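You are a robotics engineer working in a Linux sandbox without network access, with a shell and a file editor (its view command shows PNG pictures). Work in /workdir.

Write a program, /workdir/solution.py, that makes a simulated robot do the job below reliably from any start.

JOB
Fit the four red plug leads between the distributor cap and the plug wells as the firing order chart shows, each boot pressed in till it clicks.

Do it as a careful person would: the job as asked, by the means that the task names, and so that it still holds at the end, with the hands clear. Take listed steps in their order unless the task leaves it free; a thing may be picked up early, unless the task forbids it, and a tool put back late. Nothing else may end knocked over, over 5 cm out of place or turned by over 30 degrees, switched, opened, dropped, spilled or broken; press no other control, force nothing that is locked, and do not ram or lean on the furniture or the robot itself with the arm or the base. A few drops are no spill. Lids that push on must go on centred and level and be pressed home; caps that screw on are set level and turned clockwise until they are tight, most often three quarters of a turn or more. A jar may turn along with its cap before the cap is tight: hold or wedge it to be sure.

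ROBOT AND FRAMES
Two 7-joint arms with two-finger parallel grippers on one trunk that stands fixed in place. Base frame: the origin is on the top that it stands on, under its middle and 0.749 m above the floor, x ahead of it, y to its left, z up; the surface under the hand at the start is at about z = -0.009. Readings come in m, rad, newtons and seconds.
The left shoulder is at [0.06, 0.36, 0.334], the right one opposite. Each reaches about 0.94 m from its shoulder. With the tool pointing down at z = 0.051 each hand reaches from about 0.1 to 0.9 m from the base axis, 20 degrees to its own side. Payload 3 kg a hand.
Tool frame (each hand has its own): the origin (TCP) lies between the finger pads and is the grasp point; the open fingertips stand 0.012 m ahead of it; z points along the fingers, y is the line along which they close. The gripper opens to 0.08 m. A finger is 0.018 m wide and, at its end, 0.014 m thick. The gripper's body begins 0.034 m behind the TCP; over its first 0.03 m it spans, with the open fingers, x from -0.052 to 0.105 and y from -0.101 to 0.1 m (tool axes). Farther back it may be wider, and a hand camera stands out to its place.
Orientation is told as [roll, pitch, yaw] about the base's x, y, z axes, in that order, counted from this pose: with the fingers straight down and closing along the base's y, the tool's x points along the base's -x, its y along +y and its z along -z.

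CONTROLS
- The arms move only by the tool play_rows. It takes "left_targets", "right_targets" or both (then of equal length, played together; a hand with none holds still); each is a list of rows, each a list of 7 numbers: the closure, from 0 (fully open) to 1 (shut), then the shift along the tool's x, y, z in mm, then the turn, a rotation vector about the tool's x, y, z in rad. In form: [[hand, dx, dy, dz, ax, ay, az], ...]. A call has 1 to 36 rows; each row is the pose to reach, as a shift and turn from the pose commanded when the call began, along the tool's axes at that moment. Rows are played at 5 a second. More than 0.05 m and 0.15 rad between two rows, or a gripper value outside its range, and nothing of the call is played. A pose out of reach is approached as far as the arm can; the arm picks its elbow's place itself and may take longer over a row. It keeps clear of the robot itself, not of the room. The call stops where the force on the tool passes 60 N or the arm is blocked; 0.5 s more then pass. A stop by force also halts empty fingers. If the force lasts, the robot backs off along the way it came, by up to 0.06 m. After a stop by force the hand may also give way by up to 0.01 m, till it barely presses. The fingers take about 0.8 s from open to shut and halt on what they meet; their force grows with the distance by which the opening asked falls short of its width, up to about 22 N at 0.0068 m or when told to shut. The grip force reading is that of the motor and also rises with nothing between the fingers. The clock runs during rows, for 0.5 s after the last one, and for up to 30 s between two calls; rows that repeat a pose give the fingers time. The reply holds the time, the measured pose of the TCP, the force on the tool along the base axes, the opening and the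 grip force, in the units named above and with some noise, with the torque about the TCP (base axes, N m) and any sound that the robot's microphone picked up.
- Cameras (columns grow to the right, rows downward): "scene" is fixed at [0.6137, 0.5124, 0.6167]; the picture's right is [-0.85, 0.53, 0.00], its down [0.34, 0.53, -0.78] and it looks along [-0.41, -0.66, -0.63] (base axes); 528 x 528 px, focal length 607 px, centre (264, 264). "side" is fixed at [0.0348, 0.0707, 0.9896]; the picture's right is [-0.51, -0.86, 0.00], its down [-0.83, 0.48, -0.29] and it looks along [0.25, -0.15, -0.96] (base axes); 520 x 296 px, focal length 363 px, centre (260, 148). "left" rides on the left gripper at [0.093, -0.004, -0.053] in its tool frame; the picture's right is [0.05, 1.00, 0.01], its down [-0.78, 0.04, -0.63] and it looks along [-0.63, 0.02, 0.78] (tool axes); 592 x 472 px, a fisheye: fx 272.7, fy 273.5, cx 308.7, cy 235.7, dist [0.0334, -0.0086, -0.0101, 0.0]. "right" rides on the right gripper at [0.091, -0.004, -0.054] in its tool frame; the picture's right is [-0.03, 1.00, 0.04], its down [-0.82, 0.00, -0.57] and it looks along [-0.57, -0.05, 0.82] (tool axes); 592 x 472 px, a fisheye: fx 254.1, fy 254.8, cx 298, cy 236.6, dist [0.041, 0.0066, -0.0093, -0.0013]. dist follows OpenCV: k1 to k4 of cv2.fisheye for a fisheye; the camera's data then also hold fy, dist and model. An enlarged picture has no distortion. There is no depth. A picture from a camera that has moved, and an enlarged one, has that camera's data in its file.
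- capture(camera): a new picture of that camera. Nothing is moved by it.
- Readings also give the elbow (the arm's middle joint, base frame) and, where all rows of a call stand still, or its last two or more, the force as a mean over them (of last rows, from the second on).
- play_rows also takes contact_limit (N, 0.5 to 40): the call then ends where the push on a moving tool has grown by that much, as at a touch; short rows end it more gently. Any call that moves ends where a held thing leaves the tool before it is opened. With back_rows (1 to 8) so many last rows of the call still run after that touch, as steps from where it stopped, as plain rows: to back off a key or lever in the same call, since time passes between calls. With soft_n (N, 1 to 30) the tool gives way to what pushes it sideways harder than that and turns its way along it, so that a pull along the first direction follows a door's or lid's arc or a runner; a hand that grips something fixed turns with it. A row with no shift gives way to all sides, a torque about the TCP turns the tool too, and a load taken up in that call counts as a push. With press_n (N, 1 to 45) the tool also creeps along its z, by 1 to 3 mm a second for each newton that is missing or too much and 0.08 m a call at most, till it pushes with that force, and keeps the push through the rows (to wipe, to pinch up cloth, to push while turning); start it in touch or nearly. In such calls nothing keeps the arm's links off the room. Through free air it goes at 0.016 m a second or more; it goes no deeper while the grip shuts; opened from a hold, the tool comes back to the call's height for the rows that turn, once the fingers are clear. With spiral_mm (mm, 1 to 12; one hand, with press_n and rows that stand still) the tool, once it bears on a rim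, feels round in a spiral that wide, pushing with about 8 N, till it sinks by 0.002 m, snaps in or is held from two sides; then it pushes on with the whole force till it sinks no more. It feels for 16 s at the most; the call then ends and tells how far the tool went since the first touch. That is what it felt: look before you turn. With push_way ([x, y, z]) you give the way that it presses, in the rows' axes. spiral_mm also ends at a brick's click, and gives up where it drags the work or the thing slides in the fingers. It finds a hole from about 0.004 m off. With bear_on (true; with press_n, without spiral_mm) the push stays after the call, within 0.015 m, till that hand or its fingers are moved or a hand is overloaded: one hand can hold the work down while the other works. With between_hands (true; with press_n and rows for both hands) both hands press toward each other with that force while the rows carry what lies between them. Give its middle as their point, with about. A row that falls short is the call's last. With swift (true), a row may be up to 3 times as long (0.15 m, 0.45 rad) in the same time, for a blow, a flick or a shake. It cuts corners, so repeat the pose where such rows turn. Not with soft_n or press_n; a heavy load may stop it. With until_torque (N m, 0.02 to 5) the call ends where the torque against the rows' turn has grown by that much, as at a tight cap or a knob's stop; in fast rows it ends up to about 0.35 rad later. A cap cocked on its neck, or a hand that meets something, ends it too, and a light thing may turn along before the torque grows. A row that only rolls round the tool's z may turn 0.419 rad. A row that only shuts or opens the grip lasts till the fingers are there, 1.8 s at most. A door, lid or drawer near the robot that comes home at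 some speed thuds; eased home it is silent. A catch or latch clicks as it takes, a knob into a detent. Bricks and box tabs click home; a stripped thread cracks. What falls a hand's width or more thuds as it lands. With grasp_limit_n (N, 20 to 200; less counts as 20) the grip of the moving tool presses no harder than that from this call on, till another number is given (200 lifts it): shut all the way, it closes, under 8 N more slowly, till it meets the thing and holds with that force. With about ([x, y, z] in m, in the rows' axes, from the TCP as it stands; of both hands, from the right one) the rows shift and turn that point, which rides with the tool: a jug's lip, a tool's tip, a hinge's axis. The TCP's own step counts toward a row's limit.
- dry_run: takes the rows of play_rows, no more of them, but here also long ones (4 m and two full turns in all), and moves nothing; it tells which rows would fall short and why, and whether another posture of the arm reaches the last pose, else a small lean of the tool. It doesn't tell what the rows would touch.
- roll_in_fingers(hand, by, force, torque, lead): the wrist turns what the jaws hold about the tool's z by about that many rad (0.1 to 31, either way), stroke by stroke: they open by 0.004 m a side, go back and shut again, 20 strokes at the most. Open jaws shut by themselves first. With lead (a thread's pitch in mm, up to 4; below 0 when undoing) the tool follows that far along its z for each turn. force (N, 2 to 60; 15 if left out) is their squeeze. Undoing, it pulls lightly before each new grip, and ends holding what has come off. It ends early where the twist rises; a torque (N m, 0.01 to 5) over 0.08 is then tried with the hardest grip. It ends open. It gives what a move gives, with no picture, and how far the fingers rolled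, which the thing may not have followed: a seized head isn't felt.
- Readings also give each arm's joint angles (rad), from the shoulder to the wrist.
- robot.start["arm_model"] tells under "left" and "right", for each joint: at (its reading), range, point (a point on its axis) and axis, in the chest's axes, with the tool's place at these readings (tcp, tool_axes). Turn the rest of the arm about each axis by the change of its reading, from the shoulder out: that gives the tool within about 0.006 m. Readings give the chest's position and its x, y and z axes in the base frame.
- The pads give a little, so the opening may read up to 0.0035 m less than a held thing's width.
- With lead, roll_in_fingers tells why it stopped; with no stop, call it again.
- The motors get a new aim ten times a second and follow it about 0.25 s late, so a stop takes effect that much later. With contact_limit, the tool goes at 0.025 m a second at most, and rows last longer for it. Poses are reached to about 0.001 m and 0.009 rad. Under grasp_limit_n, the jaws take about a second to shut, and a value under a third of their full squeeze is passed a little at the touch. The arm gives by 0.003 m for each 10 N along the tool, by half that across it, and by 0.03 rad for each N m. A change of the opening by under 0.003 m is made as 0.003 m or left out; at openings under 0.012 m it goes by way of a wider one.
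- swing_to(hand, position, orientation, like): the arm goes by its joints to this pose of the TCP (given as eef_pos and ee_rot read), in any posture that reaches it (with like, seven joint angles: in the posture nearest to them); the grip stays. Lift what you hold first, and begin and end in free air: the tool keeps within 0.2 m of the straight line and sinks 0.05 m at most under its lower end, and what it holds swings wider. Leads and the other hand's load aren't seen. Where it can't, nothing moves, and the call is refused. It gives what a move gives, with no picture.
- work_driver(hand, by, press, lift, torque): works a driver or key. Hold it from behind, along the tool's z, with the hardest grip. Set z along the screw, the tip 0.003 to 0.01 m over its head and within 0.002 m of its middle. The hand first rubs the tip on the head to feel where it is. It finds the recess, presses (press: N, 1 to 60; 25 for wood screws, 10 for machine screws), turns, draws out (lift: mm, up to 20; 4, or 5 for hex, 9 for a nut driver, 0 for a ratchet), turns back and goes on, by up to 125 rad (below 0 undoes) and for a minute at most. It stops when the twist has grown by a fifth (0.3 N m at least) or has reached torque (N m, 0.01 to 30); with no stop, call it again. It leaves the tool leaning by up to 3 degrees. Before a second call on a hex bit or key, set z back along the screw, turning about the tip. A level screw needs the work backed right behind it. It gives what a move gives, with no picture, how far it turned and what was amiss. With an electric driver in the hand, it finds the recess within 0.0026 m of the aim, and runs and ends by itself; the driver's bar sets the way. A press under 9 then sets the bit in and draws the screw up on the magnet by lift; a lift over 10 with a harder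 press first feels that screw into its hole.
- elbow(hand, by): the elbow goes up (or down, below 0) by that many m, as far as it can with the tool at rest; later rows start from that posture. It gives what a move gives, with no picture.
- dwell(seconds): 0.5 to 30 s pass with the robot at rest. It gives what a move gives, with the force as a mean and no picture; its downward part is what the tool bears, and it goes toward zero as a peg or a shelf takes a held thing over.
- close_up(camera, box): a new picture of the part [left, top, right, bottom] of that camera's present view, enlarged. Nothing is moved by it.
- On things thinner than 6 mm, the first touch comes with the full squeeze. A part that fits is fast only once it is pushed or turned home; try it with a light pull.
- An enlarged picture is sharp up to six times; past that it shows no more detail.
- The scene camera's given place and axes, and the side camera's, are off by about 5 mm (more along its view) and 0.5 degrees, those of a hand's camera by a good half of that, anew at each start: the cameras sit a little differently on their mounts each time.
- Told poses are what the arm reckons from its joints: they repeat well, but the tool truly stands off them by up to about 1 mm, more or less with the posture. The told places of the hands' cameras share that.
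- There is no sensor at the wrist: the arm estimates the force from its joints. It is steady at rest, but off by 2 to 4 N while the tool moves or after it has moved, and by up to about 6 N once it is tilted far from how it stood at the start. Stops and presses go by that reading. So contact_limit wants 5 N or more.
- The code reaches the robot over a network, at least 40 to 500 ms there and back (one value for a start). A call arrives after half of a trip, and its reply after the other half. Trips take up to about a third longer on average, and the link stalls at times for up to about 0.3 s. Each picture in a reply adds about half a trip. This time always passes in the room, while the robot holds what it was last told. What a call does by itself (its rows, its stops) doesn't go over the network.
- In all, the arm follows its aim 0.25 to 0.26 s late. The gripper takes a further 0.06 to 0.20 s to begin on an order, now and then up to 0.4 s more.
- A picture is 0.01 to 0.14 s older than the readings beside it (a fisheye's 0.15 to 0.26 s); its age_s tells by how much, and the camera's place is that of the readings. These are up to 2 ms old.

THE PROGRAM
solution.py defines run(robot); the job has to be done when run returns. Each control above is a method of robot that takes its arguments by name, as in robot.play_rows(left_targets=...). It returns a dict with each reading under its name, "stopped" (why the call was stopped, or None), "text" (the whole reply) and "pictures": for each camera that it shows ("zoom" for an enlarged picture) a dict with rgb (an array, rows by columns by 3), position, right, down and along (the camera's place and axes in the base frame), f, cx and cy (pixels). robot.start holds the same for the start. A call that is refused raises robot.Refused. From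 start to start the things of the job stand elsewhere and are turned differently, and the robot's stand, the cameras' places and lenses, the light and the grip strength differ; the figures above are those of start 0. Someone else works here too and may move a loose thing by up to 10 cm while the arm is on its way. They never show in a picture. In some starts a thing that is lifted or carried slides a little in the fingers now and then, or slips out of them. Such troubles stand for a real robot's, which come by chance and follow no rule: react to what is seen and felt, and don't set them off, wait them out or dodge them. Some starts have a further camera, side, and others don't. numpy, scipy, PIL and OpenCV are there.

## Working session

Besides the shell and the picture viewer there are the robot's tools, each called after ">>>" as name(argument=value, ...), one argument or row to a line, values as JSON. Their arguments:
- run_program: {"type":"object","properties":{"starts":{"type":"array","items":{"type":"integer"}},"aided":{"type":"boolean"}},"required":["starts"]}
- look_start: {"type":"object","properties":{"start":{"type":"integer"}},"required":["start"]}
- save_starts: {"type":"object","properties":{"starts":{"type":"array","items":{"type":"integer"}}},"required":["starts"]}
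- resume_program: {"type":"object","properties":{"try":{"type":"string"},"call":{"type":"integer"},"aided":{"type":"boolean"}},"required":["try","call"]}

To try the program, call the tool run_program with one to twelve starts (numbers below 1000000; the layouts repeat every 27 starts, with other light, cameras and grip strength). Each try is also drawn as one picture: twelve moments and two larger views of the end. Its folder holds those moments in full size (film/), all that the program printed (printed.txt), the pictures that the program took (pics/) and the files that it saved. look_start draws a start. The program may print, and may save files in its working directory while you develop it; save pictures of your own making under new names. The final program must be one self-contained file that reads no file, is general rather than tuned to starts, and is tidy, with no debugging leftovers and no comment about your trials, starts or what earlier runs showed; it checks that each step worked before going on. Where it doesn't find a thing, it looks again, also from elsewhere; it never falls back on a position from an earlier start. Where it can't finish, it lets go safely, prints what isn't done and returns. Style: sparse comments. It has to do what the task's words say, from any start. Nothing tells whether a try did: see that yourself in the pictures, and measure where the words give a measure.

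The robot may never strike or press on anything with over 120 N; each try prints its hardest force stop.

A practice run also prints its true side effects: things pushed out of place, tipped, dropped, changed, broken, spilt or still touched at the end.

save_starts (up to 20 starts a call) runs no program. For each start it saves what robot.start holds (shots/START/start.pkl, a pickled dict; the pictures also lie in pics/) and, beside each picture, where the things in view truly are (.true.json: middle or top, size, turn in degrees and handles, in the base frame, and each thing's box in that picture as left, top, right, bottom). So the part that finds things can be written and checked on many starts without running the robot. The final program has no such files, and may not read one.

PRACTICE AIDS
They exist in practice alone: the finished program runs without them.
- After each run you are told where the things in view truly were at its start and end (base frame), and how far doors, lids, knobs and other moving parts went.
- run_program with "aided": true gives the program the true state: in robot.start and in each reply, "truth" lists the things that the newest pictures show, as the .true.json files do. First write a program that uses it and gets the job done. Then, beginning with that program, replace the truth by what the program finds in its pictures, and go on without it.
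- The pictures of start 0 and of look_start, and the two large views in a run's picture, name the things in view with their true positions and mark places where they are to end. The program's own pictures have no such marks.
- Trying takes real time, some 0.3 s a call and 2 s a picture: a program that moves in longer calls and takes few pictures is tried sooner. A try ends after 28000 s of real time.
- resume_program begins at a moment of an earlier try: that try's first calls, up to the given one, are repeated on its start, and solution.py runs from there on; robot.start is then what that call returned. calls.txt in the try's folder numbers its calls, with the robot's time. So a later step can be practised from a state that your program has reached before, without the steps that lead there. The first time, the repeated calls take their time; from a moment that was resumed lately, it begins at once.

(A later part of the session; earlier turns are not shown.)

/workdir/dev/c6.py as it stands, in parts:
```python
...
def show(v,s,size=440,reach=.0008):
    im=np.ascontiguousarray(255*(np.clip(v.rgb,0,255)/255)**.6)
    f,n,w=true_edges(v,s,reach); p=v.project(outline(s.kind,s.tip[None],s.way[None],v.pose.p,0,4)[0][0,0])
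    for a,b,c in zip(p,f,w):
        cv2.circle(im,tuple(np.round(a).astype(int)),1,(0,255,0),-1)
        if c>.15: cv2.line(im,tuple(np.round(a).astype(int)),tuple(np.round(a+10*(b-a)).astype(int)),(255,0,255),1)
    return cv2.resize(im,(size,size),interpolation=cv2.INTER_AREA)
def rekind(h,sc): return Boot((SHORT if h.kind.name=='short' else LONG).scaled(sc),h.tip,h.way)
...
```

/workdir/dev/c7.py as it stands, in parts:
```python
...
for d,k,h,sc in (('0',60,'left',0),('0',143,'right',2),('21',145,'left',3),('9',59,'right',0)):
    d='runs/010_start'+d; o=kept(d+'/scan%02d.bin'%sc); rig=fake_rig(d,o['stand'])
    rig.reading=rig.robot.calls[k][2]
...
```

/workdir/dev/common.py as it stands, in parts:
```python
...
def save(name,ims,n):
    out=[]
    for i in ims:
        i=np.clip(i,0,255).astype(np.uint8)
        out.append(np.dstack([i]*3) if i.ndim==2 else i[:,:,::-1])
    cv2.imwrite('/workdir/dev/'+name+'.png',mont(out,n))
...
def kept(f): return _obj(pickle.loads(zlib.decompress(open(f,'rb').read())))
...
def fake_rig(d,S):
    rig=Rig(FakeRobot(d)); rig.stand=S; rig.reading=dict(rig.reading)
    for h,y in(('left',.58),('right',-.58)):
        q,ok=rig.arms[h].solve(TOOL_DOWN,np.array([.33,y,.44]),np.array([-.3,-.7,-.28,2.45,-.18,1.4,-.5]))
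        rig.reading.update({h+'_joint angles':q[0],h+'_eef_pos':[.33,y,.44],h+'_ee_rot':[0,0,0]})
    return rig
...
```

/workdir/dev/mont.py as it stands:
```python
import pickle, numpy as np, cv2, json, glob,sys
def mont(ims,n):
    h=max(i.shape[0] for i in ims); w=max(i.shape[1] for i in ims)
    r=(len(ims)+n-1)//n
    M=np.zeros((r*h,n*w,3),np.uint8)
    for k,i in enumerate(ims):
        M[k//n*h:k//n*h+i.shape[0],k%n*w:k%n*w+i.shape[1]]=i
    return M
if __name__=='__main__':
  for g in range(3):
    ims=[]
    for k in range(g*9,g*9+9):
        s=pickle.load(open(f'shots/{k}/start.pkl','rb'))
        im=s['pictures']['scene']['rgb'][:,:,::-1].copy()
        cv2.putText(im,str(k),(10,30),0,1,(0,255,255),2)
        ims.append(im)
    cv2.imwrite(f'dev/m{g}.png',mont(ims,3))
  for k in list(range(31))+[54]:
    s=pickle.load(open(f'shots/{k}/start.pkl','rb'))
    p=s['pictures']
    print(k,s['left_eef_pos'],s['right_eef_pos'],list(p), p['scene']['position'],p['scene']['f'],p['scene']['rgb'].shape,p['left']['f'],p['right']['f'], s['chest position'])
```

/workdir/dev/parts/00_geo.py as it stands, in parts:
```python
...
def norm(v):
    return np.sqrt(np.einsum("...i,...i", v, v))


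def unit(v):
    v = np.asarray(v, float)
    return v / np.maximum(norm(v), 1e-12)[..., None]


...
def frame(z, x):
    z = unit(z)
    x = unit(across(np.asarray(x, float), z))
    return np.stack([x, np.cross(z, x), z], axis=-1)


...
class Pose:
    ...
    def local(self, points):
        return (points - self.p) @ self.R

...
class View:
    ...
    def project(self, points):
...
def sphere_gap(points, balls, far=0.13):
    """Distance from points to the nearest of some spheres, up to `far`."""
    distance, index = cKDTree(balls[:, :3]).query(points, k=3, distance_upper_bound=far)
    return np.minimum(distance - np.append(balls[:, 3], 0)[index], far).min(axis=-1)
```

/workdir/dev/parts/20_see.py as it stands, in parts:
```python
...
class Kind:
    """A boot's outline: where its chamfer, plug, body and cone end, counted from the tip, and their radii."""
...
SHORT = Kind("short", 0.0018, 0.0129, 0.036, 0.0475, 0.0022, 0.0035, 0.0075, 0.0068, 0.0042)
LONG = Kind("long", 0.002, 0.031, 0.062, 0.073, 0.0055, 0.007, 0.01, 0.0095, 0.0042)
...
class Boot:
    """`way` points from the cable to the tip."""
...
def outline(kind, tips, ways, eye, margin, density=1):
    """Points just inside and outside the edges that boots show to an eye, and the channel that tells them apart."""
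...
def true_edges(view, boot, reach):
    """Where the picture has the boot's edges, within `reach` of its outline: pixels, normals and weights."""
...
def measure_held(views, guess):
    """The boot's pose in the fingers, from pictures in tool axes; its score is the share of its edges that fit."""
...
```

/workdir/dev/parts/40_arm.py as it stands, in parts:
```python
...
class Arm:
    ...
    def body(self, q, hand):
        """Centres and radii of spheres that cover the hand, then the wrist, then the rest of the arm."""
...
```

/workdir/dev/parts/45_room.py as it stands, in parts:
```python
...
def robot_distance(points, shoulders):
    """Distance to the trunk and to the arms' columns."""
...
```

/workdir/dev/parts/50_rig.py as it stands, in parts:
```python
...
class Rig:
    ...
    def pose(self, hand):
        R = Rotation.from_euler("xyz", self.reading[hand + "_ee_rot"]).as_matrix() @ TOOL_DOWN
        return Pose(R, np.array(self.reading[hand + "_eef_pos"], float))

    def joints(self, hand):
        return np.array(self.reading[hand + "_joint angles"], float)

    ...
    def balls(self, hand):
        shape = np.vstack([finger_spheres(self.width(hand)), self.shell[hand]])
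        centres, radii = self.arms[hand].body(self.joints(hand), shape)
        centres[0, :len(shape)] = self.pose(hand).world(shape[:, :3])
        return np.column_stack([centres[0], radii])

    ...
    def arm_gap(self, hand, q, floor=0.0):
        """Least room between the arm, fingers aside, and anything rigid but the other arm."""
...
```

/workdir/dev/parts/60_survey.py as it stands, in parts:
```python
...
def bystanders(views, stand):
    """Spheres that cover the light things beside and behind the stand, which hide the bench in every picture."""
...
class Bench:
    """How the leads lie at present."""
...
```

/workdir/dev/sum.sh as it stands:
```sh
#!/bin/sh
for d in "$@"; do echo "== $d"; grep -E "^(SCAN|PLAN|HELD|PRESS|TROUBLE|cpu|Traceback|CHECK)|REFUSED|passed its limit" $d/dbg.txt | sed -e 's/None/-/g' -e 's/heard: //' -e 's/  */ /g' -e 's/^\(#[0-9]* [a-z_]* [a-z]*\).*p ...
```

```bash
cd /workdir; dev/sum.sh runs/011_start9 runs/011_start21 runs/011_start3 | grep -v ^SCAN; dev/sum.sh runs/011_start0 | head -12
```

```text
== runs/011_start9
PLAN 5 short [-0.136 0.194 0.007] [ 0.04 1. -0.03] r c5.2 g1.8 sl50 ro-1 sk28 az15 #47
HELD 2 0.36 tip [ 0.4 -0.6 -10.8] tilt [ 2.3 -2.7]
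HELD 2 0.28 tip [-0.5 -0.1 -0.4] tilt [-0.1 0.4]
PRESS [ 0.4 -1.8 11.2]
HELD 2 0.44 tip [ 0.6 0.2 -0.1] tilt [0.4 0.2]
HELD 2 0.36 tip [0.3 0. 0. ] tilt [-0.1 0.4]
PRESS [ 0.3 -0.2 11.2]
HELD 2 0.40 tip [-0.2 0.1 -0.1] tilt [-0.3 -0.4]
HELD 2 0.41 tip [-0.3 0.1 0.2] tilt [-0.3 0.4]
PRESS [ 0.6 -0.7 11. ]
TROUBLE0 the boot did not click
TROUBLE the boot did not click
PLAN 5 short [-0.134 0.189 0.006] [-0.37 0.93 -0.01] r c4.2 g1.0 sl57 ro0 sk15 az15 #120
HELD 2 0.44 tip [ 0.1 -0.6 -2.5] tilt [ 1. -1.1]
HELD 2 0.39 tip [ 0. -0.1 0.1] tilt [0.1 1.6]
PRESS snap [-0.1 -0.5 1.7]
PLAN 2 long [-0.053 -0.135 0.044] [-0.4 -0.49 -0.78] r c4.4 g0.4 sl50 ro-26 sk0 az15 #165
HELD 2 0.48 tip [-0. -0.2 -0.7] tilt [-0.3 0.6]
HELD 2 0.45 tip [0. 0.2 0.4] tilt [0.2 0.2]
PRESS snap [-0.7 -0.1 -0.8]
PLAN 6 short [-0.073 0.296 0.008] [-0.03 1. 0.02] r c3.3 g0.3 sl64 ro0 sk0 az22 #212
HELD 2 0.49 tip [-0.7 1.1 -0.2] tilt [-0.1 0.5]
HELD 2 0.46 tip [ 0.2 -0. 0. ] tilt [0.3 0. ]
PRESS snap [ 0.2 -0.5 2.5]
PLAN 3 long [-0.082 -0.166 0.041] [-0.57 -0.44 -0.7 ] r c3.7 g0.0 sl50 ro0 sk0 az45 #257
TROUBLE the boot is no longer where it was
PLAN 3 long [-0.082 -0.165 0.039] [-0.56 -0.45 -0.7 ] r c3.7 g0.0 sl50 ro0 sk0 az45 #283
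TROUBLE the boot is no longer where it was
PLAN 3 long [-0.083 -0.165 0.039] [-0.58 -0.44 -0.69] r c3.9 g0.0 sl50 ro0 sk0 az45 #308
HELD 2 0.47 tip [-0.3 -5.4 -0.2] tilt [-0.8 -1.5]
HELD 2 0.46 tip [ 0.2 1.1 -0.3] tilt [0.2 0.6]
PRESS snap [-1. 0.2 0.3]
PLAN - short [-0.187 0.318 0.011] [ 0.04 1. -0.02] r c3.0 g2.2 sl70 ro1 sk-50 az81 #357
TROUBLE the fingers did not close on the lead
PLAN 4 short [-0.186 0.321 0.01 ] [ 0.02 1. -0.03] r c5.5 g2.2 sl50 ro-8 sk28 az15 #386
HELD 2 0.34 tip [ 0.4 0.3 -9.7] tilt [ 1.5 -7.1]
HELD 2 0.24 tip [-0.1 0. 1.2] tilt [-2.1 0.5]
PRESS [ 0.7 -1.6 8.8]
HELD 2 0.41 tip [ 1. -0.3 -1.2] tilt [ 4.8 -1.1]
HELD 2 0.33 tip [-0. 0.2 -0.2] tilt [-0.7 0.3]
PRESS [ 0.2 -0.6 10.6]
HELD 2 0.36 tip [-0.2 -0.3 0.2] tilt [-0.3 -0. ]
HELD 2 0.33 tip [-0.1 0.2 -0.2] tilt [-0.2 0.2]
PRESS [-0.8 0.6 7.6]
PRESS2 [-0.8 0.6 6.6]
TROUBLE0 the boot did not click
TROUBLE the boot did not click
PLAN 4 short [-0.186 0.317 0.007] [-0.5 0.86 0.04] r c4.8 g0.9 sl50 ro1 sk15 az0 #460
HELD 2 0.49 tip [ 1. 2. -3.7] tilt [2.6 1.4]
HELD 2 0.37 tip [-0.6 0.5 -0. ] tilt [-0.5 0.5]
PRESS snap [ 0.4 -0.3 2.9]
PLAN 0 long [-0.106 -0.111 0.047] [-0.24 -0.35 -0.91] l c3.9 g0.0 sl57 ro0 sk0 az-15 #506
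HELD 2 0.43 tip [ 1.8 -4.4 0.2] tilt [ 2.6 -1.6]
HELD 2 0.36 tip [ 0.1 -0.5 -0.8] tilt [-0.3 -1.8]
PRESS snap [0.3 0.3 0.4]
PLAN - short [-0.239 0.3 0.01 ] [-0.05 1. -0. ] r c4.5 g3.5 sl89 ro0 sk-11 az80 #553
PLAN 7 short [-0.123 0.299 0.006] [0.05 1. 0. ] r c3.1 g0.4 sl64 ro0 sk0 az22 #588
HELD 2 0.37 tip [ 0.7 -1.4 0.2] tilt [ 1. -2.]
HELD 2 0.29 tip [ 0.1 -5.1 1.4] tilt [ 1.3 -4.1]
PRESS [-3.8 0.4 5.2]
PRESS2 [-3.2 0.6 3.7]
HELD 2 0.31 tip [-0.1 -1.2 -0.2] tilt [-0.4 -2.2]
HELD 2 0.30 tip [-0.9 0.5 -0.3] tilt [-0.7 -0.2]
PRESS [-3.4 0.1 6. ]
PRESS2 [-3. 0.2 4.4]
HELD 2 0.36 tip [ 0.1 -1.2 -0.1] tilt [ 0. -2.]
HELD 2 0.29 tip [-0. 0.6 -0.2] tilt [-1.2 1.2]
PRESS [-2.7 0.3 5.2]
PRESS2 [-2.5 0.4 2.6]
TROUBLE0 the boot did not click
TROUBLE the boot did not click
PLAN 7 short [-0.125 0.302 0.007] [-0.05 1. 0.01] r c3.5 g0.3 sl64 ro0 sk0 az22 #665
HELD 2 0.42 tip [0.1 0.6 0.2] tilt [0.4 0.1]
HELD 2 0.43 tip [ 0. -0.7 1.1] tilt [-0.1 0.6]
PRESS snap [-0.5 -0.1 0.5]
cpu 195.895249044
== runs/011_start21
PLAN 5 short [-0.076 0.318 0.01 ] [ 0.07 0.99 -0.07] l c2.7 g0.0 sl50 ro0 sk0 az-30 #48
HELD 2 0.43 tip [-0. 0.6 -1.8] tilt [ 1. -5.6]
HELD 2 0.38 tip [-0.2 0.3 0.1] tilt [0.2 1.2]
PRESS snap [-0.5 -0.6 2. ]
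PLAN 2 long [-0.058 -0.155 0.041] [-0.51 -0.6 -0.62] l c5.1 g1.0 sl64 ro-30 sk-15 az-15 #92
HELD 2 0.42 tip [-1.2 -3.8 -6.1] tilt [-0.5 -1.3]
HELD 2 0.43 tip [0.2 0.3 0.3] tilt [0.2 0.2]
PRESS snap [-1. -0.2 0.5]
PLAN 6 short [-0.186 0.258 0.008] [ 0.09 1. -0.01] r c4.1 g0.8 sl50 ro0 sk-15 az38 #138
#142 swing_to REFUSED it found no way there; nothing moved
#144 swing_to REFUSED it found no way there; nothing moved
#146 swing_to REFUSED it found no way there; nothing moved
TROUBLE a pose was out of reach
PLAN 6 short [-0.185 0.258 0.009] [ 0.07 1. -0.01] r c5.0 g0.7 sl50 ro0 sk-15 az38 #168
HELD 2 0.42 tip [-0.3 1.7 -3.1] tilt [-1.4 -1.4]
HELD 2 0.40 tip [ 0.1 -0.4 -0.3] tilt [-0.1 0. ]
PRESS snap [-0.5 0.1 3.4]
PLAN 3 long [-0.195 0.028 0.044] [-0.3 0.58 -0.76] r c2.6 g0.1 sl57 ro-10 sk0 az30 #215
HELD 2 0.38 tip [-0.3 -1.1 -0.2] tilt [-0.8 0. ]
HELD 2 0.41 tip [-0.1 0.1 -0.4] tilt [-0.1 0.3]
PRESS snap [-0.9 0.7 0.1]
PLAN 4 short [-0.142 0.12 0.009] [-0.07 1. -0.02] r c5.1 g1.2 sl50 ro0 sk-28 az30 #260
HELD 2 0.37 tip [ 0. -0.1 -9.2] tilt [-1.4 -3.3]
TROUBLE0 the boot cannot be brought upright over its hole
TROUBLE the boot cannot be brought upright over its hole
PLAN - short [-0.246 0.118 0.008] [ 0.03 1. -0.01] r c4.6 g3.0 sl86 ro-1 sk-22 az87 #305
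#315 swing_to REFUSED it found no way there; nothing moved
#316 swing_to REFUSED it found no way there; nothing moved
#318 swing_to REFUSED it found no way there; nothing moved
TROUBLE a pose was out of reach
PLAN - short [-0.07 -0.141 0.009] [-0.21 -0.98 -0.05] r c8.9 g5.5 sl91 ro0 sk58 az93 #340
PLAN - short [-0.065 -0.223 0.009] [ 0.69 -0.72 -0.04] l c6.1 g2.2 sl90 ro-2 sk50 az-65 #374
PLAN 4 short [-0.149 -0.257 0.008] [ 0.48 -0.88 0.02] r c2.8 g0.2 sl50 ro0 sk0 az30 #410
HELD 2 0.13 tip [ 0.4 1.5 -9.8] tilt [1.2 5.5]
TROUBLE0 the boot cannot be brought upright over its hole
TROUBLE the boot cannot be brought upright over its hole
PLAN 4 short [-0.134 -0.279 0.008] [ 0.25 -0.97 0.02] r c2.8 g0.2 sl50 ro0 sk0 az30 #454
HELD 2 0.46 tip [-0.3 -1.6 -0. ] tilt [-1.2 -3.2]
HELD 2 0.32 tip [-0. 2.5 0.2] tilt [0.3 4.6]
PRESS snap [-0.9 -0.1 2. ]
PLAN - long [-0.199 0.291 0.031] [ 0.25 0.84 -0.48] l c4.3 g1.2 sl110 ro4 sk25 az61 #500
STOP #511 swing_to left 74N
TROUBLE a move was stopped (left hand): the force on the tool passed its limit at 74 N (the readings are from after the stop)
PLAN 0 long [-0.247 -0.114 0.02 ] [-0.98 -0.08 -0.2 ] r c5.6 g1.3 sl64 ro-17 sk15 az7 #532
HELD 2 0.46 tip [0.4 1.3 4.5] tilt [ 0.2 -1.4]
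HELD 2 0.46 tip [-0.2 -0.3 0.2] tilt [-0.3 -0.2]
PRESS snap [0.3 0.1 0.9]
PLAN 7 short [-0.211 0.157 0.009] [0.22 0.97 0.04] r c6.9 g1.4 sl50 ro1 sk28 az23 #578
HELD 2 0.37 tip [ 1.4 -0.1 -10.3] tilt [ 1.7 -1.9]
TROUBLE0 the boot cannot be brought upright over its hole
TROUBLE the boot cannot be brought upright over its hole
cpu 211.335756737
== runs/011_start3
PLAN 5 short [-0.065 0.327 0.009] [-0.03 1. 0.01] r c4.3 g0.7 sl64 ro0 sk0 az15 #47
HELD 2 0.36 tip [-0.1 2.2 -0.5] tilt [ 0.1 -0.2]
HELD 2 0.34 tip [-0.2 -0. 1. ] tilt [0.2 1.1]
PRESS snap [ 0.7 -0.7 0.2]
PLAN - long [ 0.074 -0.168 0.033] [ 0.46 -0.72 -0.52] r c11.1 g3.4 sl91 ro-16 sk-12 az-9 #92
PLAN 2 long [-0.181 -0.112 0.021] [-0.34 -0.9 -0.29] l c3.8 g0.1 sl64 ro-14 sk0 az-37 #127
HELD 2 0.47 tip [-0.2 -2.7 1.7] tilt [ 0.4 -2.1]
HELD 2 0.41 tip [ 0.3 -0.3 -1.7] tilt [ 0. -0.4]
PRESS snap [-0.7 0.1 -0.5]
PLAN 6 short [-0.154 0.188 0.008] [-0.21 0.98 0.01] r c3.2 g0.5 sl64 ro0 sk0 az15 #172
HELD 2 0.47 tip [-0.4 0.2 0.4] tilt [ 0.3 -0.2]
HELD 2 0.32 tip [-0.1 -0.2 -0.5] tilt [0.3 1.1]
PRESS snap [ 0.3 -1.1 1.9]
PLAN 3 long [-0.116 -0.177 0.04 ] [-0.21 -0.7 -0.69] r c4.3 g0.5 sl57 ro10 sk-15 az45 #219
HELD 2 0.49 tip [-0.8 1.5 -5.7] tilt [-0.4 -0.4]
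HELD 2 0.45 tip [ 0. -0.4 0.4] tilt [-0.1 -0.1]
PRESS [0. 0.4 0.7]
PRESS2 [-0.1 0.4 0.6]
HELD 2 0.44 tip [-0.2 -0.3 -1.1] tilt [-0.4 -0.5]
HELD 2 0.43 tip [ 0.3 0.1 -0.2] tilt [0.1 0.1]
PRESS [0.3 0.7 2.1]
PRESS2 [0.1 0.7 2. ]
HELD 2 0.43 tip [-0.4 -0.2 0.1] tilt [-0.1 -0.4]
HELD 2 0.44 tip [0.5 0.1 1. ] tilt [-0.1 0.1]
PRESS [0.2 1. 1. ]
PRESS2 [0.1 1. 0.9]
TROUBLE0 the boot did not click
TROUBLE the boot did not click
PLAN 3 long [-0.123 -0.172 0.04 ] [-0.2 -0.64 -0.74] r c4.3 g0.0 sl50 ro0 sk0 az45 #296
HELD 2 0.42 tip [-1.7 -5.3 -1. ] tilt [-1.7 -3.5]
HELD 2 0.42 tip [ 0.2 -0. -0.3] tilt [-0.1 0.1]
PRESS snap [ 0.5 1. -0.1]
PLAN - short [-0.321 0.159 0.008] [-0.61 0.79 0.02] l c6.4 g4.9 sl90 ro0 sk-17 az-86 #342
PLAN 4 short [-0.163 0.212 0.008] [-0.3 0.95 -0.01] r c3.3 g0.3 sl64 ro0 sk0 az15 #377
HELD 2 0.42 tip [-0.3 -1. -0.8] tilt [ 0.6 -2. ]
HELD 2 0.30 tip [0.2 1.1 1.6] tilt [0.5 2.1]
PRESS snap [ 1. -0.8 0.4]
PLAN 0 long [-0.096 -0.104 0.043] [-0.56 -0.39 -0.73] r c3.8 g0.0 sl50 ro0 sk0 az0 #424
TROUBLE the boot is no longer where it was
PLAN 0 long [-0.096 -0.104 0.043] [-0.56 -0.39 -0.73] r c4.4 g0.1 sl57 ro-10 sk0 az8 #450
#461 swing_to REFUSED it found no way there; nothing moved
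#463 swing_to REFUSED it found no way there; nothing moved
#465 swing_to REFUSED it found no way there; nothing moved
HELD 2 0.40 tip [ 0.1 -1.6 -0. ] tilt [ 0.5 -1.1]
HELD 2 0.45 tip [-0.4 0.1 -0. ] tilt [-0.7 -0.1]
PRESS snap [-0.3 -0.1 -0.7]
TROUBLE no way to take the next boot
PLAN - short [-0.089 0.146 0.008] [-0.2 0.98 -0.02] r c9.3 g7.8 sl127 ro1 sk-60 az-88 #521
PLAN 7 short [-0.175 0.201 0.008] [-0.22 0.98 0.03] r c3.1 g0.2 sl64 ro0 sk0 az22 #557
HELD 2 0.35 tip [-0.4 1.7 -0.6] tilt [0.1 0.4]
HELD 2 0.21 tip [-0.6 2.1 -1.4] tilt [-0.1 4.2]
PRESS snap [ 2.6 -1.6 2.7]
PLAN - long [-0.095 -0.195 0.04 ] [-0.21 -0.69 -0.69] l c2.2 g0.2 sl70 ro0 sk0 az-126 #603
cpu 206.227265177
== runs/011_start0
SCAN 0 l0.72 l0.72 s0.69 s0.69 s0.67 l0.67 s0.67 l0.58 [(-, -, 0.389, 0), (-, -, 0.39, 0), (-, -, 0.392, 3), (-, -, 0.39, 0)]
PLAN 5 short [-0.186 0.206 0.008] [0.13 0.99 0.01] l c3.0 g0.3 sl50 ro0 sk0 az-30 #48
HELD 2 0.44 tip [-0.5 0.8 0. ] tilt [-0.5 -0.7]
HELD 2 0.40 tip [0.2 0.2 0.1] tilt [0.3 0.2]
PRESS [-1.5 -0.4 5.4]
PRESS2 snap [-0.3 -0.4 -2.1]
SCAN 1 l0.73 l0.69 s0.67 s0.66 s0.65 l0.62 l0.57 [(5, -, 0.39, 0), (-, -, 0.393, 0), (-, -, 0.389, 2), (-, -, 0.389, 0)]
PLAN - long [-0.107 -0.142 0.036] [-0.39 -0.61 -0.69] l c7.7 g2.4 sl84 ro26 sk11 az-7 #93
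SCAN 2 l0.73 s0.72 l0.71 s0.69 l0.67 s0.66 l0.35 [(-, -, 0.388, 1), (-, -, 0.391, 0), (-, -, 0.389, 0)]
TROUBLE no way to take the next boot
SCAN 3 l0.73 l0.71 s0.70 s0.67 s0.67 l0.64 l0.36 [(-, -, 0.388, 7), (-, -, 0.391, 0), (-, -, 0.389, 0)]
```

View /workdir/runs/011_start0/film.png

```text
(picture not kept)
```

```bash
cd /workdir && cat > dev/c8.py <<'E'
exec(open('/workdir/dev/common.py').read())
np.set_printoptions(precision=2)
def calls_of(d):
    out=[];start=None
    for f in sorted(glob.glob(d+'/rec*.bin')):
        s,c=pickle.loads(zlib.decompress(open(f,'rb').read())); start=start or s
        for n,k,o in c:
            if isinstance(o,dict) and len(out)>2: o={a:b for a,b in o.items() if a!='pictures'}
            out.append((n,k,o))
    return start,out
load=calls_of
if __name__=='__main__':
  for d in sys.argv[1:]:
    rig=fake_rig(d,kept(d+'/scan00.bin')['stand']); last=None
    for i,(n,k,o) in enumerate(rig.robot.calls):
        if isinstance(o,str):
            h=k['hand']; a=np.array(last[h+'_joint angles']); b=np.array(k['like']); rig.reading=last
            print(d[-7:],i+1,h,a,'->',b,np.array(last[h+'_eef_pos']),np.array(k['position']),'gap',1000*rig.arm_gap(h,np.linspace(a,b,4)))
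        elif 'left_width' in o:
            last=o
            if 'out of reach' in o['text']: print(i+1,[l for l in o['text'].split('\n') if 'out of reach' in l][0][:200])
E
python3 dev/c8.py runs/011_start21 runs/011_start3; grep -h -B1 "no longer" runs/011_start*/dbg.txt | grep ^PRE; grep -B4 -A3 "^#511" runs/011_start21/dbg.txt | cut -c1-170; du -sh runs/011_start9
```

```text
start21 142 right [ 0.56  0.66  0.82  0.7  -1.12  1.06 -1.08] -> [ 0.65  1.34  0.94  1.29 -1.78  0.54 -2.14] [0.59 0.24 0.7 ] [0.28 0.43 0.07] gap [26.22 26.22 26.22 10.8 ]
start21 144 right [ 0.63  0.97  0.81  1.   -1.4   0.77 -1.61] -> [ 0.65  1.34  0.94  1.29 -1.78  0.54 -2.14] [0.52 0.4  0.37] [0.28 0.43 0.07] gap [26.22 26.22 26.22 10.8 ]
start21 146 right [ 0.66  1.13  0.82  1.15 -1.54  0.62 -1.88] -> [ 0.65  1.34  0.94  1.29 -1.78  0.54 -2.14] [0.42 0.43 0.2 ] [0.28 0.43 0.07] gap [26.22 26.22 25.21 10.8 ]
149 right hand out of reach, approached as far as the arm can: row 1 (row 1: the arm would meet the robot's body; short by 0.01 m and 0.0 rad)
start21 315 right [ 0.72  0.77  0.65  1.82 -0.67  0.72 -0.06] -> [ 0.81  0.78  0.55  1.72 -0.56  0.73 -0.01] [0.22 0.27 0.09] [0.24 0.29 0.09] gap [ 8.    9.5  11.24 13.14]
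start21 316 right [ 0.72  0.77  0.65  1.82 -0.67  0.72 -0.06] -> [ 0.77  0.78  0.6   1.77 -0.61  0.73 -0.04] [0.22 0.27 0.09] [0.23 0.28 0.09] gap [ 8.    8.71  9.5  10.34]
start21 318 right [ 0.73  0.78  0.64  1.8  -0.66  0.73 -0.04] -> [ 0.77  0.78  0.6   1.77 -0.61  0.73 -0.04] [0.22 0.28 0.09] [0.23 0.28 0.09] gap [ 7.83  8.64  9.48 10.34]
319 right hand out of reach, approached as far as the arm can: row 4 (row 4: the arm would meet the robot's body; short by 0.004 m and 0.017 rad)
_start3 461 right [-0.93  1.24  1.52  2.8  -1.79  1.38  1.48] -> [-0.94  1.32  1.63  2.83 -1.89  1.46  1.52] [ 0.32 -0.11  0.1 ] [ 0.33 -0.08  0.15] gap [14.85 13.07 11.43  9.91]
_start3 463 right [-0.94  1.23  1.58  2.81 -1.83  1.38  1.52] -> [-0.94  1.32  1.63  2.83 -1.89  1.46  1.52] [ 0.32 -0.09  0.13] [ 0.33 -0.08  0.15] gap [11.59 10.97 10.41  9.91]
_start3 465 right [-0.94  1.22  1.61  2.82 -1.84  1.38  1.54] -> [-0.94  1.32  1.63  2.83 -1.89  1.46  1.52] [ 0.33 -0.09  0.14] [ 0.33 -0.08  0.15] gap [10.53 10.29 10.09  9.91]
PRE 0.7926037 [ 0.0017  0.0007 -0.0022] [-0.1337 -0.0966  0.203 ]
PRE 0.80080473 [ 0.0007  0.0002 -0.0026] [-0.1425 -0.1023  0.2457]
PRE 0.82306606 [ 0.0013  0.0002 -0.0022] [-0.1298 -0.0849  0.2049]
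WIDTH 0.0196 0.021860815152598537
#508 play_rows left 904.7 [0.2678, 0.4607, 0.0905] F [1.7, 0.0, -1.5] w 0.0196 q [-0.35  0.22 -0.18  2.61  0.16  1.25  0.1 ] 
#509 swing_to left 906.2 [0.2643, 0.3521, 0.1074] F [2.5, 0.7, -1.8] w 0.0196 q [-0.12  0.07  0.08  2.74  0.08  1.21 -0.13] dq 0.06
#510 swing_to left 907.6 [0.262, 0.2472, 0.1067] F [13.2, 22.7, -10.3] w 0.0196 q [ 0.12  0.03  0.32  2.75  0.1   1.1  -0.35] dq 0.14
#511 swing_to left 908.8 [0.2695, 0.2265, 0.0964] F [7.6, 14.0, -4.7] w 0.0196 q [ 0.13  0.05  0.33  2.75  0.18  1.02 -0.45] dq 0.40 stops so far: 1, the hardest at 74 N 
#512 play_rows left 910.2 [0.2678, 0.2234, 0.0975] F [1.9, 4.2, -2.0] w 0.0287 q [ 0.15  0.04  0.35  2.75  0.14  1.01 -0.44]  stops so far: 1, the hardest at 74 N
#513 play_rows left 912.6 [0.2798, 0.2143, 0.1285] F [2.0, 3.0, -4.3] w 0.0287 q [ 0.15 -0.02  0.35  2.7   0.16  1.13 -0.44]  stops so far: 1, the hardest at 74 N
#514 play_rows left 916.1 [0.2909, 0.1863, 0.1814] F [2.3, 0.3, -4.5] w 0.0287 q [ 0.18 -0.12  0.37  2.61  0.19  1.3  -0.41]  heard: thud stops so far: 1, the hardest at 
483M	runs/011_start9
```

```bash
cd /workdir && df -h /workdir | tail -1; cat > dev/c9.py <<'E'
exec(open('/workdir/dev/c8.py').read().split("if __name__")[0])
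for d,ks in (('runs/011_start21',(145,147,148,149,314,319)),('runs/011_start3',(460,464,466)),('runs/010_start9',(284,))):
    rig=fake_rig(d,kept(d+'/scan00.bin')['stand'])
    for k in ks:
        o=rig.robot.calls[k-1][2]; rig.reading=o; h='right'; q=rig.joints(h)
        c,r=rig.arms[h].body(q,rig.shell[h]); c=c[0]; sh=[a.points[0] for a in rig.arms.values()]
        g=robot_distance(c,sh)-r; i=np.argsort(g)[:3]
        own=norm(c[:-11,None]-c[None,-8:])-r[-8:]-r[:-11,None]; own[r[:-11]>.03]=1; a,b=np.unravel_index(own.argmin(),own.shape)
        oth=(sphere_gap(c,rig.balls('left'),.5)-r).min()
        print(k,rig.robot.calls[k-1][0],q,[(int(j-len(r)),c[j].round(2).tolist(),round(g[j]*1000)) for j in i],'own',a,b-8,round(own.min()*1000),'other',round(oth*1000))
    # accepted swings: least gaps
    acc=[]
    for n,k,o in rig.robot.calls:
        if n=='swing_to' and not isinstance(o,str):
            h=k['hand']; c,r=rig.arms[h].body(np.array(o[h+'_joint angles']),rig.shell[h]); c=c[0]; g=robot_distance(c,sh)-r; j=g[:-1].argmin()
            own=norm(c[:-11,None]-c[None,-8:])-r[-8:]-r[:-11,None]; own[r[:-11]>.03]=1
            acc.append((round(g[j]*1000),int(j-len(r)),c[j].round(2).tolist(),round(own.min()*1000)))
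    print(sorted(acc)[:5],sorted(a[3] for a in acc)[:6])
print(len(r))
E
python3 dev/c9.py
```

```text
/dev/vda        252G  4.4G   77G   6% /
145 swing_to [ 0.66  1.13  0.82  1.15 -1.54  0.62 -1.88] [(-1, [0.22, -0.24, 0.43], 31), (-12, [0.3, 0.29, 0.38], 82), (-13, [0.32, 0.31, 0.36], 90)] own 48 -8 109 other 157
147 play_rows [ 0.72  1.25  0.79  1.28 -1.64  0.45 -2.12] [(-12, [0.22, 0.28, 0.27], 15), (-16, [0.18, 0.37, 0.17], 22), (-13, [0.23, 0.3, 0.24], 27)] own 48 -8 121 other 247Traceback (most recent call last):
  File "/workdir/dev/c9.py", line 5, in <module>
    o=rig.robot.calls[k-1][2]; rig.reading=o; h='right'; q=rig.joints(h)
                                                           ~~~~~~~~~~^^^
  File "/workdir/dev/parts/50_rig.py", line 28, in joints
    return np.array(self.reading[hand + "_joint angles"], float)
                    ~~~~~~~~~~~~^^^^^^^^^^^^^^^^^^^^^^^^
KeyError: 'right_joint angles'
```

```bash
cd /workdir && sed -i 's/(145,147,148,149,314,319)/(147,149,314,319)/; s/        o=rig.robot.calls\[k-1\]\[2\]; rig.reading=o;/        o=rig.robot.calls[k-1][2]\n        if "left_width" not in o: continue\n        rig.reading=o;/' dev/c9.py && python3 dev/c9.py; grep -A4 "^#147" runs/011_start21/dbg.txt | cut -c1-200
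```

```text
147 play_rows [ 0.72  1.25  0.79  1.28 -1.64  0.45 -2.12] [(-12, [0.22, 0.28, 0.27], 15), (-16, [0.18, 0.37, 0.17], 22), (-13, [0.23, 0.3, 0.24], 27)] own 48 -8 121 other 247
149 play_rows [ 0.73  1.25  0.79  1.28 -1.64  0.45 -2.12] [(-12, [0.22, 0.28, 0.27], 14), (-16, [0.18, 0.38, 0.17], 20), (-13, [0.23, 0.3, 0.24], 26)] own 48 -8 121 other 248
314 swing_to [ 0.72  0.77  0.65  1.82 -0.67  0.72 -0.06] [(-12, [0.22, 0.26, 0.34], 13), (-13, [0.22, 0.26, 0.3], 15), (-14, [0.22, 0.26, 0.26], 25)] own 48 -8 111 other 228
319 play_rows [ 0.73  0.79  0.64  1.78 -0.65  0.74 -0.03] [(-12, [0.22, 0.27, 0.34], 13), (-13, [0.22, 0.27, 0.3], 15), (-14, [0.22, 0.27, 0.26], 25)] own 48 -8 113 other 221
[(10, -12, [0.2, 0.24, 0.32], 109), (13, -12, [0.22, 0.26, 0.34], 111), (13, -12, [0.22, 0.26, 0.34], 112), (14, -8, [0.24, 0.35, 0.38], 87), (18, -12, [0.22, 0.27, 0.27], 123)] [49, 52, 56, 57, 59, 60]
460 play_rows [-0.93  1.24  1.52  2.8  -1.79  1.38  1.48] [(-8, [0.23, -0.27, 0.31], 20), (-7, [0.26, -0.32, 0.34], 30), (-1, [0.18, -0.53, 0.41], 31)] own 49 -8 83 other 432
464 swing_to [-0.94  1.22  1.61  2.82 -1.84  1.38  1.54] [(-8, [0.22, -0.27, 0.33], 16), (-7, [0.25, -0.32, 0.35], 26), (-1, [0.18, -0.53, 0.41], 31)] own 49 -8 81 other 432
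466 play_rows [-0.95  1.19  1.65  2.82 -1.85  1.34  1.55] [(-8, [0.22, -0.27, 0.33], 15), (-7, [0.25, -0.32, 0.36], 26), (-1, [0.18, -0.53, 0.42], 31)] own 49 -8 82 other 432
[(13, -53, [0.11, 0.04, 0.11], 93), (15, -8, [0.09, 0.02, 0.35], 90), (16, -8, [0.22, -0.27, 0.33], 81), (17, -8, [0.22, -0.27, 0.32], 82), (19, -8, [0.23, -0.27, 0.31], 83)] [50, 51, 56, 58, 59, 61]
284 play_rows [ 1.94  0.79 -0.99  2.07 -1.82  0.07 -3.52] [(-3, [-0.01, -0.08, 0.49], -24), (-4, [0.07, -0.01, 0.52], -22), (-5, [0.12, 0.01, 0.48], 19)] own 49 -8 90 other 212
[(14, -10, [0.19, 0.23, 0.27], 103), (19, -12, [0.19, 0.22, 0.33], 104), (19, -12, [0.22, 0.25, 0.34], 104), (21, -10, [0.16, 0.19, 0.29], 103), (26, -12, [0.17, 0.19, 0.32], 105)] [53, 63, 64, 69, 69, 69]
65
#147 play_rows right 254.1 [0.2754, 0.4283, 0.0738] F [1.9, 1.3, 0.2] w 0.0338 q [ 0.72  1.25  0.79  1.28 -1.64  0.45 -2.12] 
#148 close_up right [202, 257, 356, 411]
PRE 0.75653505 [ 0.001  -0.0003  0.    ] [-0.01    0.0008 -0.0002]
#149 play_rows right 256.2 [0.2747, 0.4287, 0.0728] F [0.2, 1.6, -1.2] w 0.0338 q [ 0.73  1.25  0.79  1.28 -1.64  0.45 -2.12]  right hand out of reach, approached as far as the arm can: row 1 (row 1: 
TROUBLE a pose was out of reach
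```

```bash
cd /workdir && cat >> dev/common.py <<'E'
def call(d,k):
    return pickle.loads(zlib.decompress(open(d+'/rec%02d.bin'%((k-1)//40),'rb').read()))[1][(k-1)%40]
E
cat > dev/pic.py <<'E'
exec(open('/workdir/dev/common.py').read())
d=sys.argv[1]; ims=[]
for a in sys.argv[2:]:
    k,_,c=a.partition(':'); o=call(d,int(k))[2]; print(k,list(o['pictures']))
    for n,p in o['pictures'].items():
        if not c or n in c.split(','):
            im=np.ascontiguousarray(255*(np.array(p['rgb'])/255)**.75); cv2.putText(im,k+n,(5,20),0,.7,(255,255,0),2); ims.append(im)
save('v',ims,2 if len(ims)<5 else 3)
E
python3 dev/pic.py runs/011_start21 508 512; ls runs/011_start21/pics | wc -l; du -sh runs/011_start21/pics
```

```text
508 []
512 []
482
102M	runs/011_start21/picsTraceback (most recent call last):
  File "/workdir/dev/pic.py", line 8, in <module>
    save('v',ims,2 if len(ims)<5 else 3)
    ~~~~^^^^^^^^^^^^^^^^^^^^^^^^^^^^^^^^
  File "<string>", line 11, in save
  File "/workdir/dev/mont.py", line 3, in mont
    h=max(i.shape[0] for i in ims); w=max(i.shape[1] for i in ims)
ValueError: max() iterable argument is empty
```

View /workdir/dev/v.png

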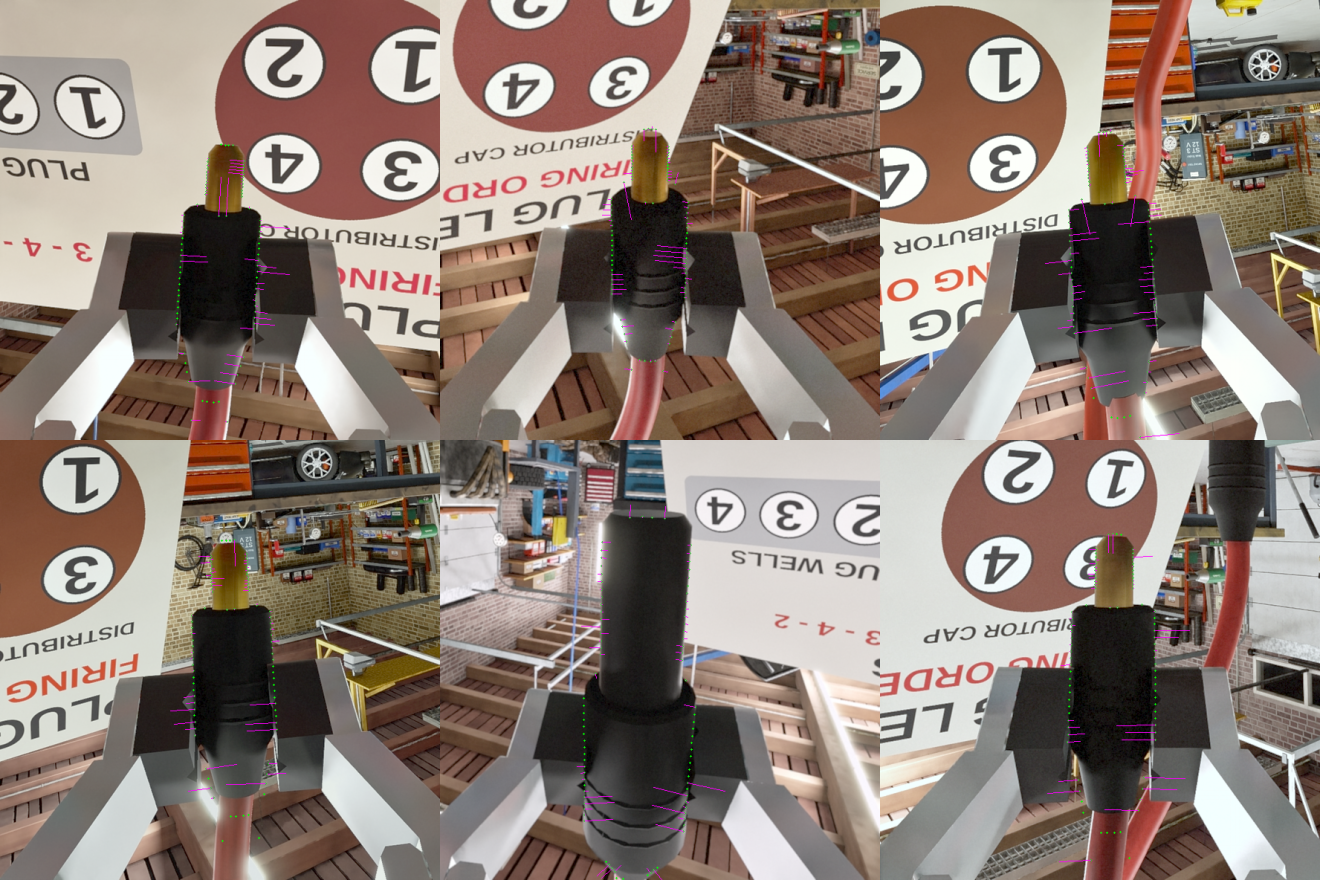

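```bash
cd /workdir && cat >> dev/common.py <<'E'
def light_load(d):
    out=[];start=None
    for f in sorted(glob.glob(d+'/rec*.bin')):
        s,c=pickle.loads(zlib.decompress(open(f,'rb').read())); start=start or s
        for n,k,o in c:
            if isinstance(o,dict) and len(out)>2: o={a:b for a,b in o.items() if a!='pictures'}
            out.append((n,k,o))
    return start,out
load=light_load
def topview(o,extra=(),W=760,H=480):
    """stand-local plot: right=-y, up=+x; and a side plot"""
    S=o['stand']; im=np.full((H+280,W,3),255,np.uint8); k=800
    def P(p): l=S.pose.local(np.asarray(p)); return [(int(W/2-k*l[1]),int(130-k*l[0])),(int(W/2-k*l[1]),int(H+270-k*l[2]))]
    def dot(p,r,c,t=-1):
        for q in P(p): cv2.circle(im,q,max(1,int(r*k)),c,t)
    for b in extra: dot(b[:3],b[3],(170,170,170),1)
    for h in S.holes: dot(h,.006,(0,0,255),1)
    for p,r in (([0,0,0],.058),([.06,.36,0],.075),([.06,-.36,0],.075)): cv2.circle(im,P(p)[0],int(r*k),(0,0,0),1)
    for p in o['cloud']: dot(p,.001,(255,150,150))
    for l,c in zip(o['leads'],[(200,0,0),(0,150,0),(0,0,200),(180,0,180)]):
        for j in (0,1): cv2.polylines(im,[np.array([P(p)[j] for p in l.line])],False,c,1)
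    for b in o['boots']:
        for x in b.balls(): dot(x[:3],x[3],(0,0,0) if b.kind.name=='long' else (150,100,0),1)
        cv2.putText(im,'%.2f'%b.score,P(b.tip)[0],0,.4,(0,0,0),1)
    return im
def bench_of(o): return Bench(o['cloud'],o['boots'],o['leads'],bystanders(o['views'],o['stand']),o['stand'].table)
def scan_of(d,n):
    o=kept(d+'/scan%02d.bin'%n)
    def same(b): return min(o['boots'],key=lambda x:norm(x.tip-b.tip))
    for l in o['leads']: l.short,l.long=same(l.short),same(l.long)
    o['seated']=[same(b) for b in o['seated']]
    return o
E
cat > dev/c10.py <<'E'
exec(open('/workdir/dev/common.py').read())
d='runs/011_start21'; o=scan_of(d,11); print(o['call']); rig=fake_rig(d,o['stand']); rig.reading=rig.robot.calls[509][2]
print(rig.reading['left_torque'],rig.pose('left').R)
v=max(o['views'],key=lambda v:v.pose.p[1]-abs(v.pose.p[0]-.3))
save('v',[topview(o,rig.balls('left')[:-11]),255*(v.rgb[40:560,140:700]/255)**.7],2)
E
python3 dev/c10.py
```

```text
500
[-1.06, 1.96, 3.08] [[-0.5279  0.5493 -0.6477]
 [ 0.5819  0.7895  0.1953]
 [ 0.6186 -0.2738 -0.7364]]
```

View /workdir/dev/v.png

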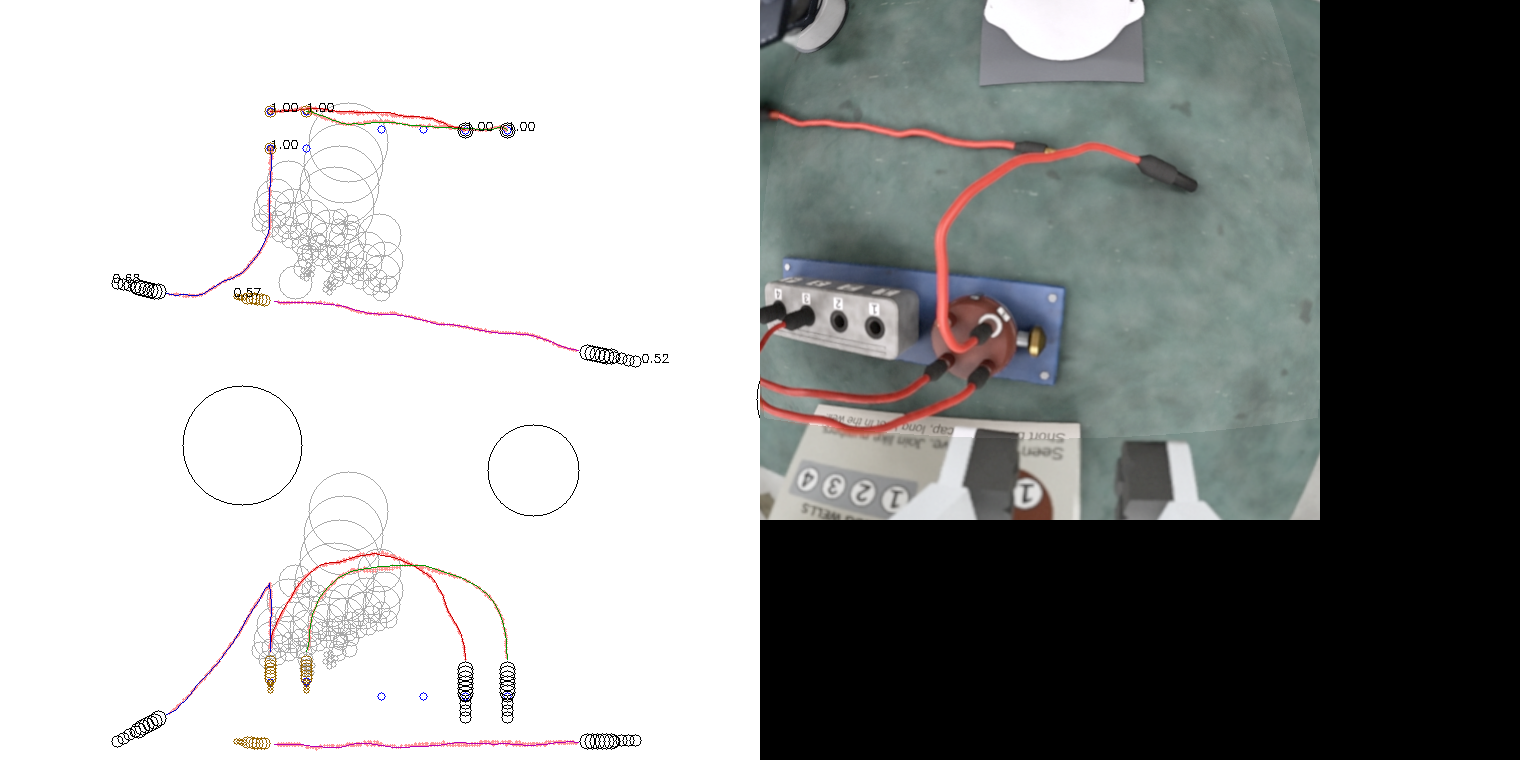

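```bash
cd /workdir && cat > dev/c11.py <<'E'
exec(open('/workdir/dev/common.py').read())
np.set_printoptions(precision=2)
for d in sys.argv[1:]:
  sc=kept(d+'/scan00.bin')['stand'].scale
  data=[kept(f) for f in sorted(glob.glob(d+'/held*.bin'))]
  for K in (SHORT,LONG):
    items=[(v,s) for v,h,s,p in data if s.kind.name==K.name and s.score>.38][:8]
    if not items: continue
    k0=np.array(list(vars(K).values())[1:]); n=len(k0)
    def boots(x):
        k=Kind(K.name,*((k0+x[:n])*sc)); out=[]
        for (v,s),y in zip(items,x[n:].reshape(-1,5)):
            A=frame(s.way,[0,1,0]); out.append(Boot(k,s.tip+y[:3],unit(s.way+A[:,:2]@y[3:]*30)))
        return out
    x=np.zeros(n+5*len(items))
    for reach,noise in ((.003,5e-4),(.002,3e-4),(.0012,2e-4)):
        E=[[true_edges(v,b,reach) for v in vs] for (vs,_),b in zip(items,boots(x))]
        def res(x):
            r=[x[:n]/.003]
            for (vs,_),b,es in zip(items,boots(x),E):
                for v,(f,nn,w) in zip(vs,es):
                    at=v.project(outline(b.kind,b.tip[None],b.way[None],v.pose.p,0,4)[0][0,0])
                    off=np.sum((at-f)*nn,1)*norm(v.pose.p)/v.f[0]/noise; r.append(w*off/np.sqrt(1+off**2/4))
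            return np.concatenate(r)
        x=least_squares(res,x,x_scale=1e-3,max_nfev=6).x
    print(d[-7:],'%.3f'%sc,K.name,len(items),(k0+x[:n])*1000)
print(list(vars(K))[1:])
E
python3 dev/c11.py runs/011_start{0,3,9,21}
```

```text
_start0 1.003 short 2 [ 2.42 12.34 34.48 45.06  5.98  3.62  7.81  6.73  4.03]
_start3 1.099 short 2 [ 1.61 13.98 31.56 47.01  0.55  3.61  7.83  8.04  4.02]
_start3 1.099 long 8 [ 0.57 31.87 60.25 72.1   7.29  7.22 10.13 10.04  3.89]
_start9 1.070 short 8 [ 2.1  13.54 32.71 46.43  2.03  3.59  7.78  7.59  4.05]
_start9 1.070 long 5 [ 5.08 31.43 60.32 71.43  6.11  7.16 10.05 10.23  4.08]
start21 1.093 short 4 [ 2.83 12.62 34.8  45.52  4.07  3.62  7.84  6.79  4.05]
start21 1.093 long 5 [ 2.7  32.14 61.59 72.22  6.05  7.23 10.08  9.87  3.98]
['chamfer', 'plug', 'body', 'length', 'tip_radius', 'plug_radius', 'radius', 'cone_radius', 'root_radius']
```

```bash
cd /workdir && sed -i 's/^SHORT = .*/SHORT = Kind("short", 0.002, 0.0133, 0.035, 0.0462, 0.0022, 0.0036, 0.0078, 0.007, 0.00405)/; s/^LONG = .*/LONG = Kind("long", 0.002, 0.0318, 0.0618, 0.072, 0.0058, 0.0072, 0.0101, 0.0096, 0.004)/' dev/parts/20_see.py && cat > dev/c12.py <<'E'
exec(open('/workdir/dev/c6.py').read().split("if __name__")[0])
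ims=[]
for f in sys.argv[1:]:
    sc=kept(os.path.dirname(f)+'/scan00.bin')['stand'].scale; o=kept(f)
    if 'held' in f:
        vs,h,s,p=o; h=rekind(h,sc); s=measure_held(vs,h); A=frame(h.way,[0,1,0])
        print(f,s.score,((s.tip-h.tip)@A*1000).round(1),np.degrees(s.way@A)[:2].round(1)); ims+=[show(v,s,330,.0015) for v in vs]
    else: ims+=[cv2.resize(255*(v.rgb/255)**.6,(330,330),interpolation=cv2.INTER_AREA) for v in (o[0] if 'home' in f else o)]
save('v',ims,4)
E
ls runs/011_start9 | grep -E "held|home|fail" | tail -22 | tr '\n' ' '
```

```text
held415.bin held422.bin held425.bin held476.bin held479.bin held522.bin held525.bin held605.bin held608.bin held616.bin held619.bin held627.bin held630.bin held682.bin held685.bin home141.bin home186.bin home234.bin home333.bin home481.bin home527.bin home687.bin 
```

```bash
cd /workdir && D=runs/011_start9; python3 dev/c12.py $D/held605.bin $D/held608.bin $(ls $D/fail*.bin | tail -3 | head -1) $D/home481.bin $D/held522.bin $D/home527.bin
```

```text
runs/011_start9/held605.bin 0.5153787913394953 [ 0.9 -1.2  0.2] [ 1.6 -0.4]
runs/011_start9/held608.bin 0.4553135998965564 [-0.2 -0.3 -0. ] [0.2 1.4]
runs/011_start9/held522.bin 0.5883343604370356 [ 1.9 -4.1  0.5] [ 2.7 -1.2]
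```

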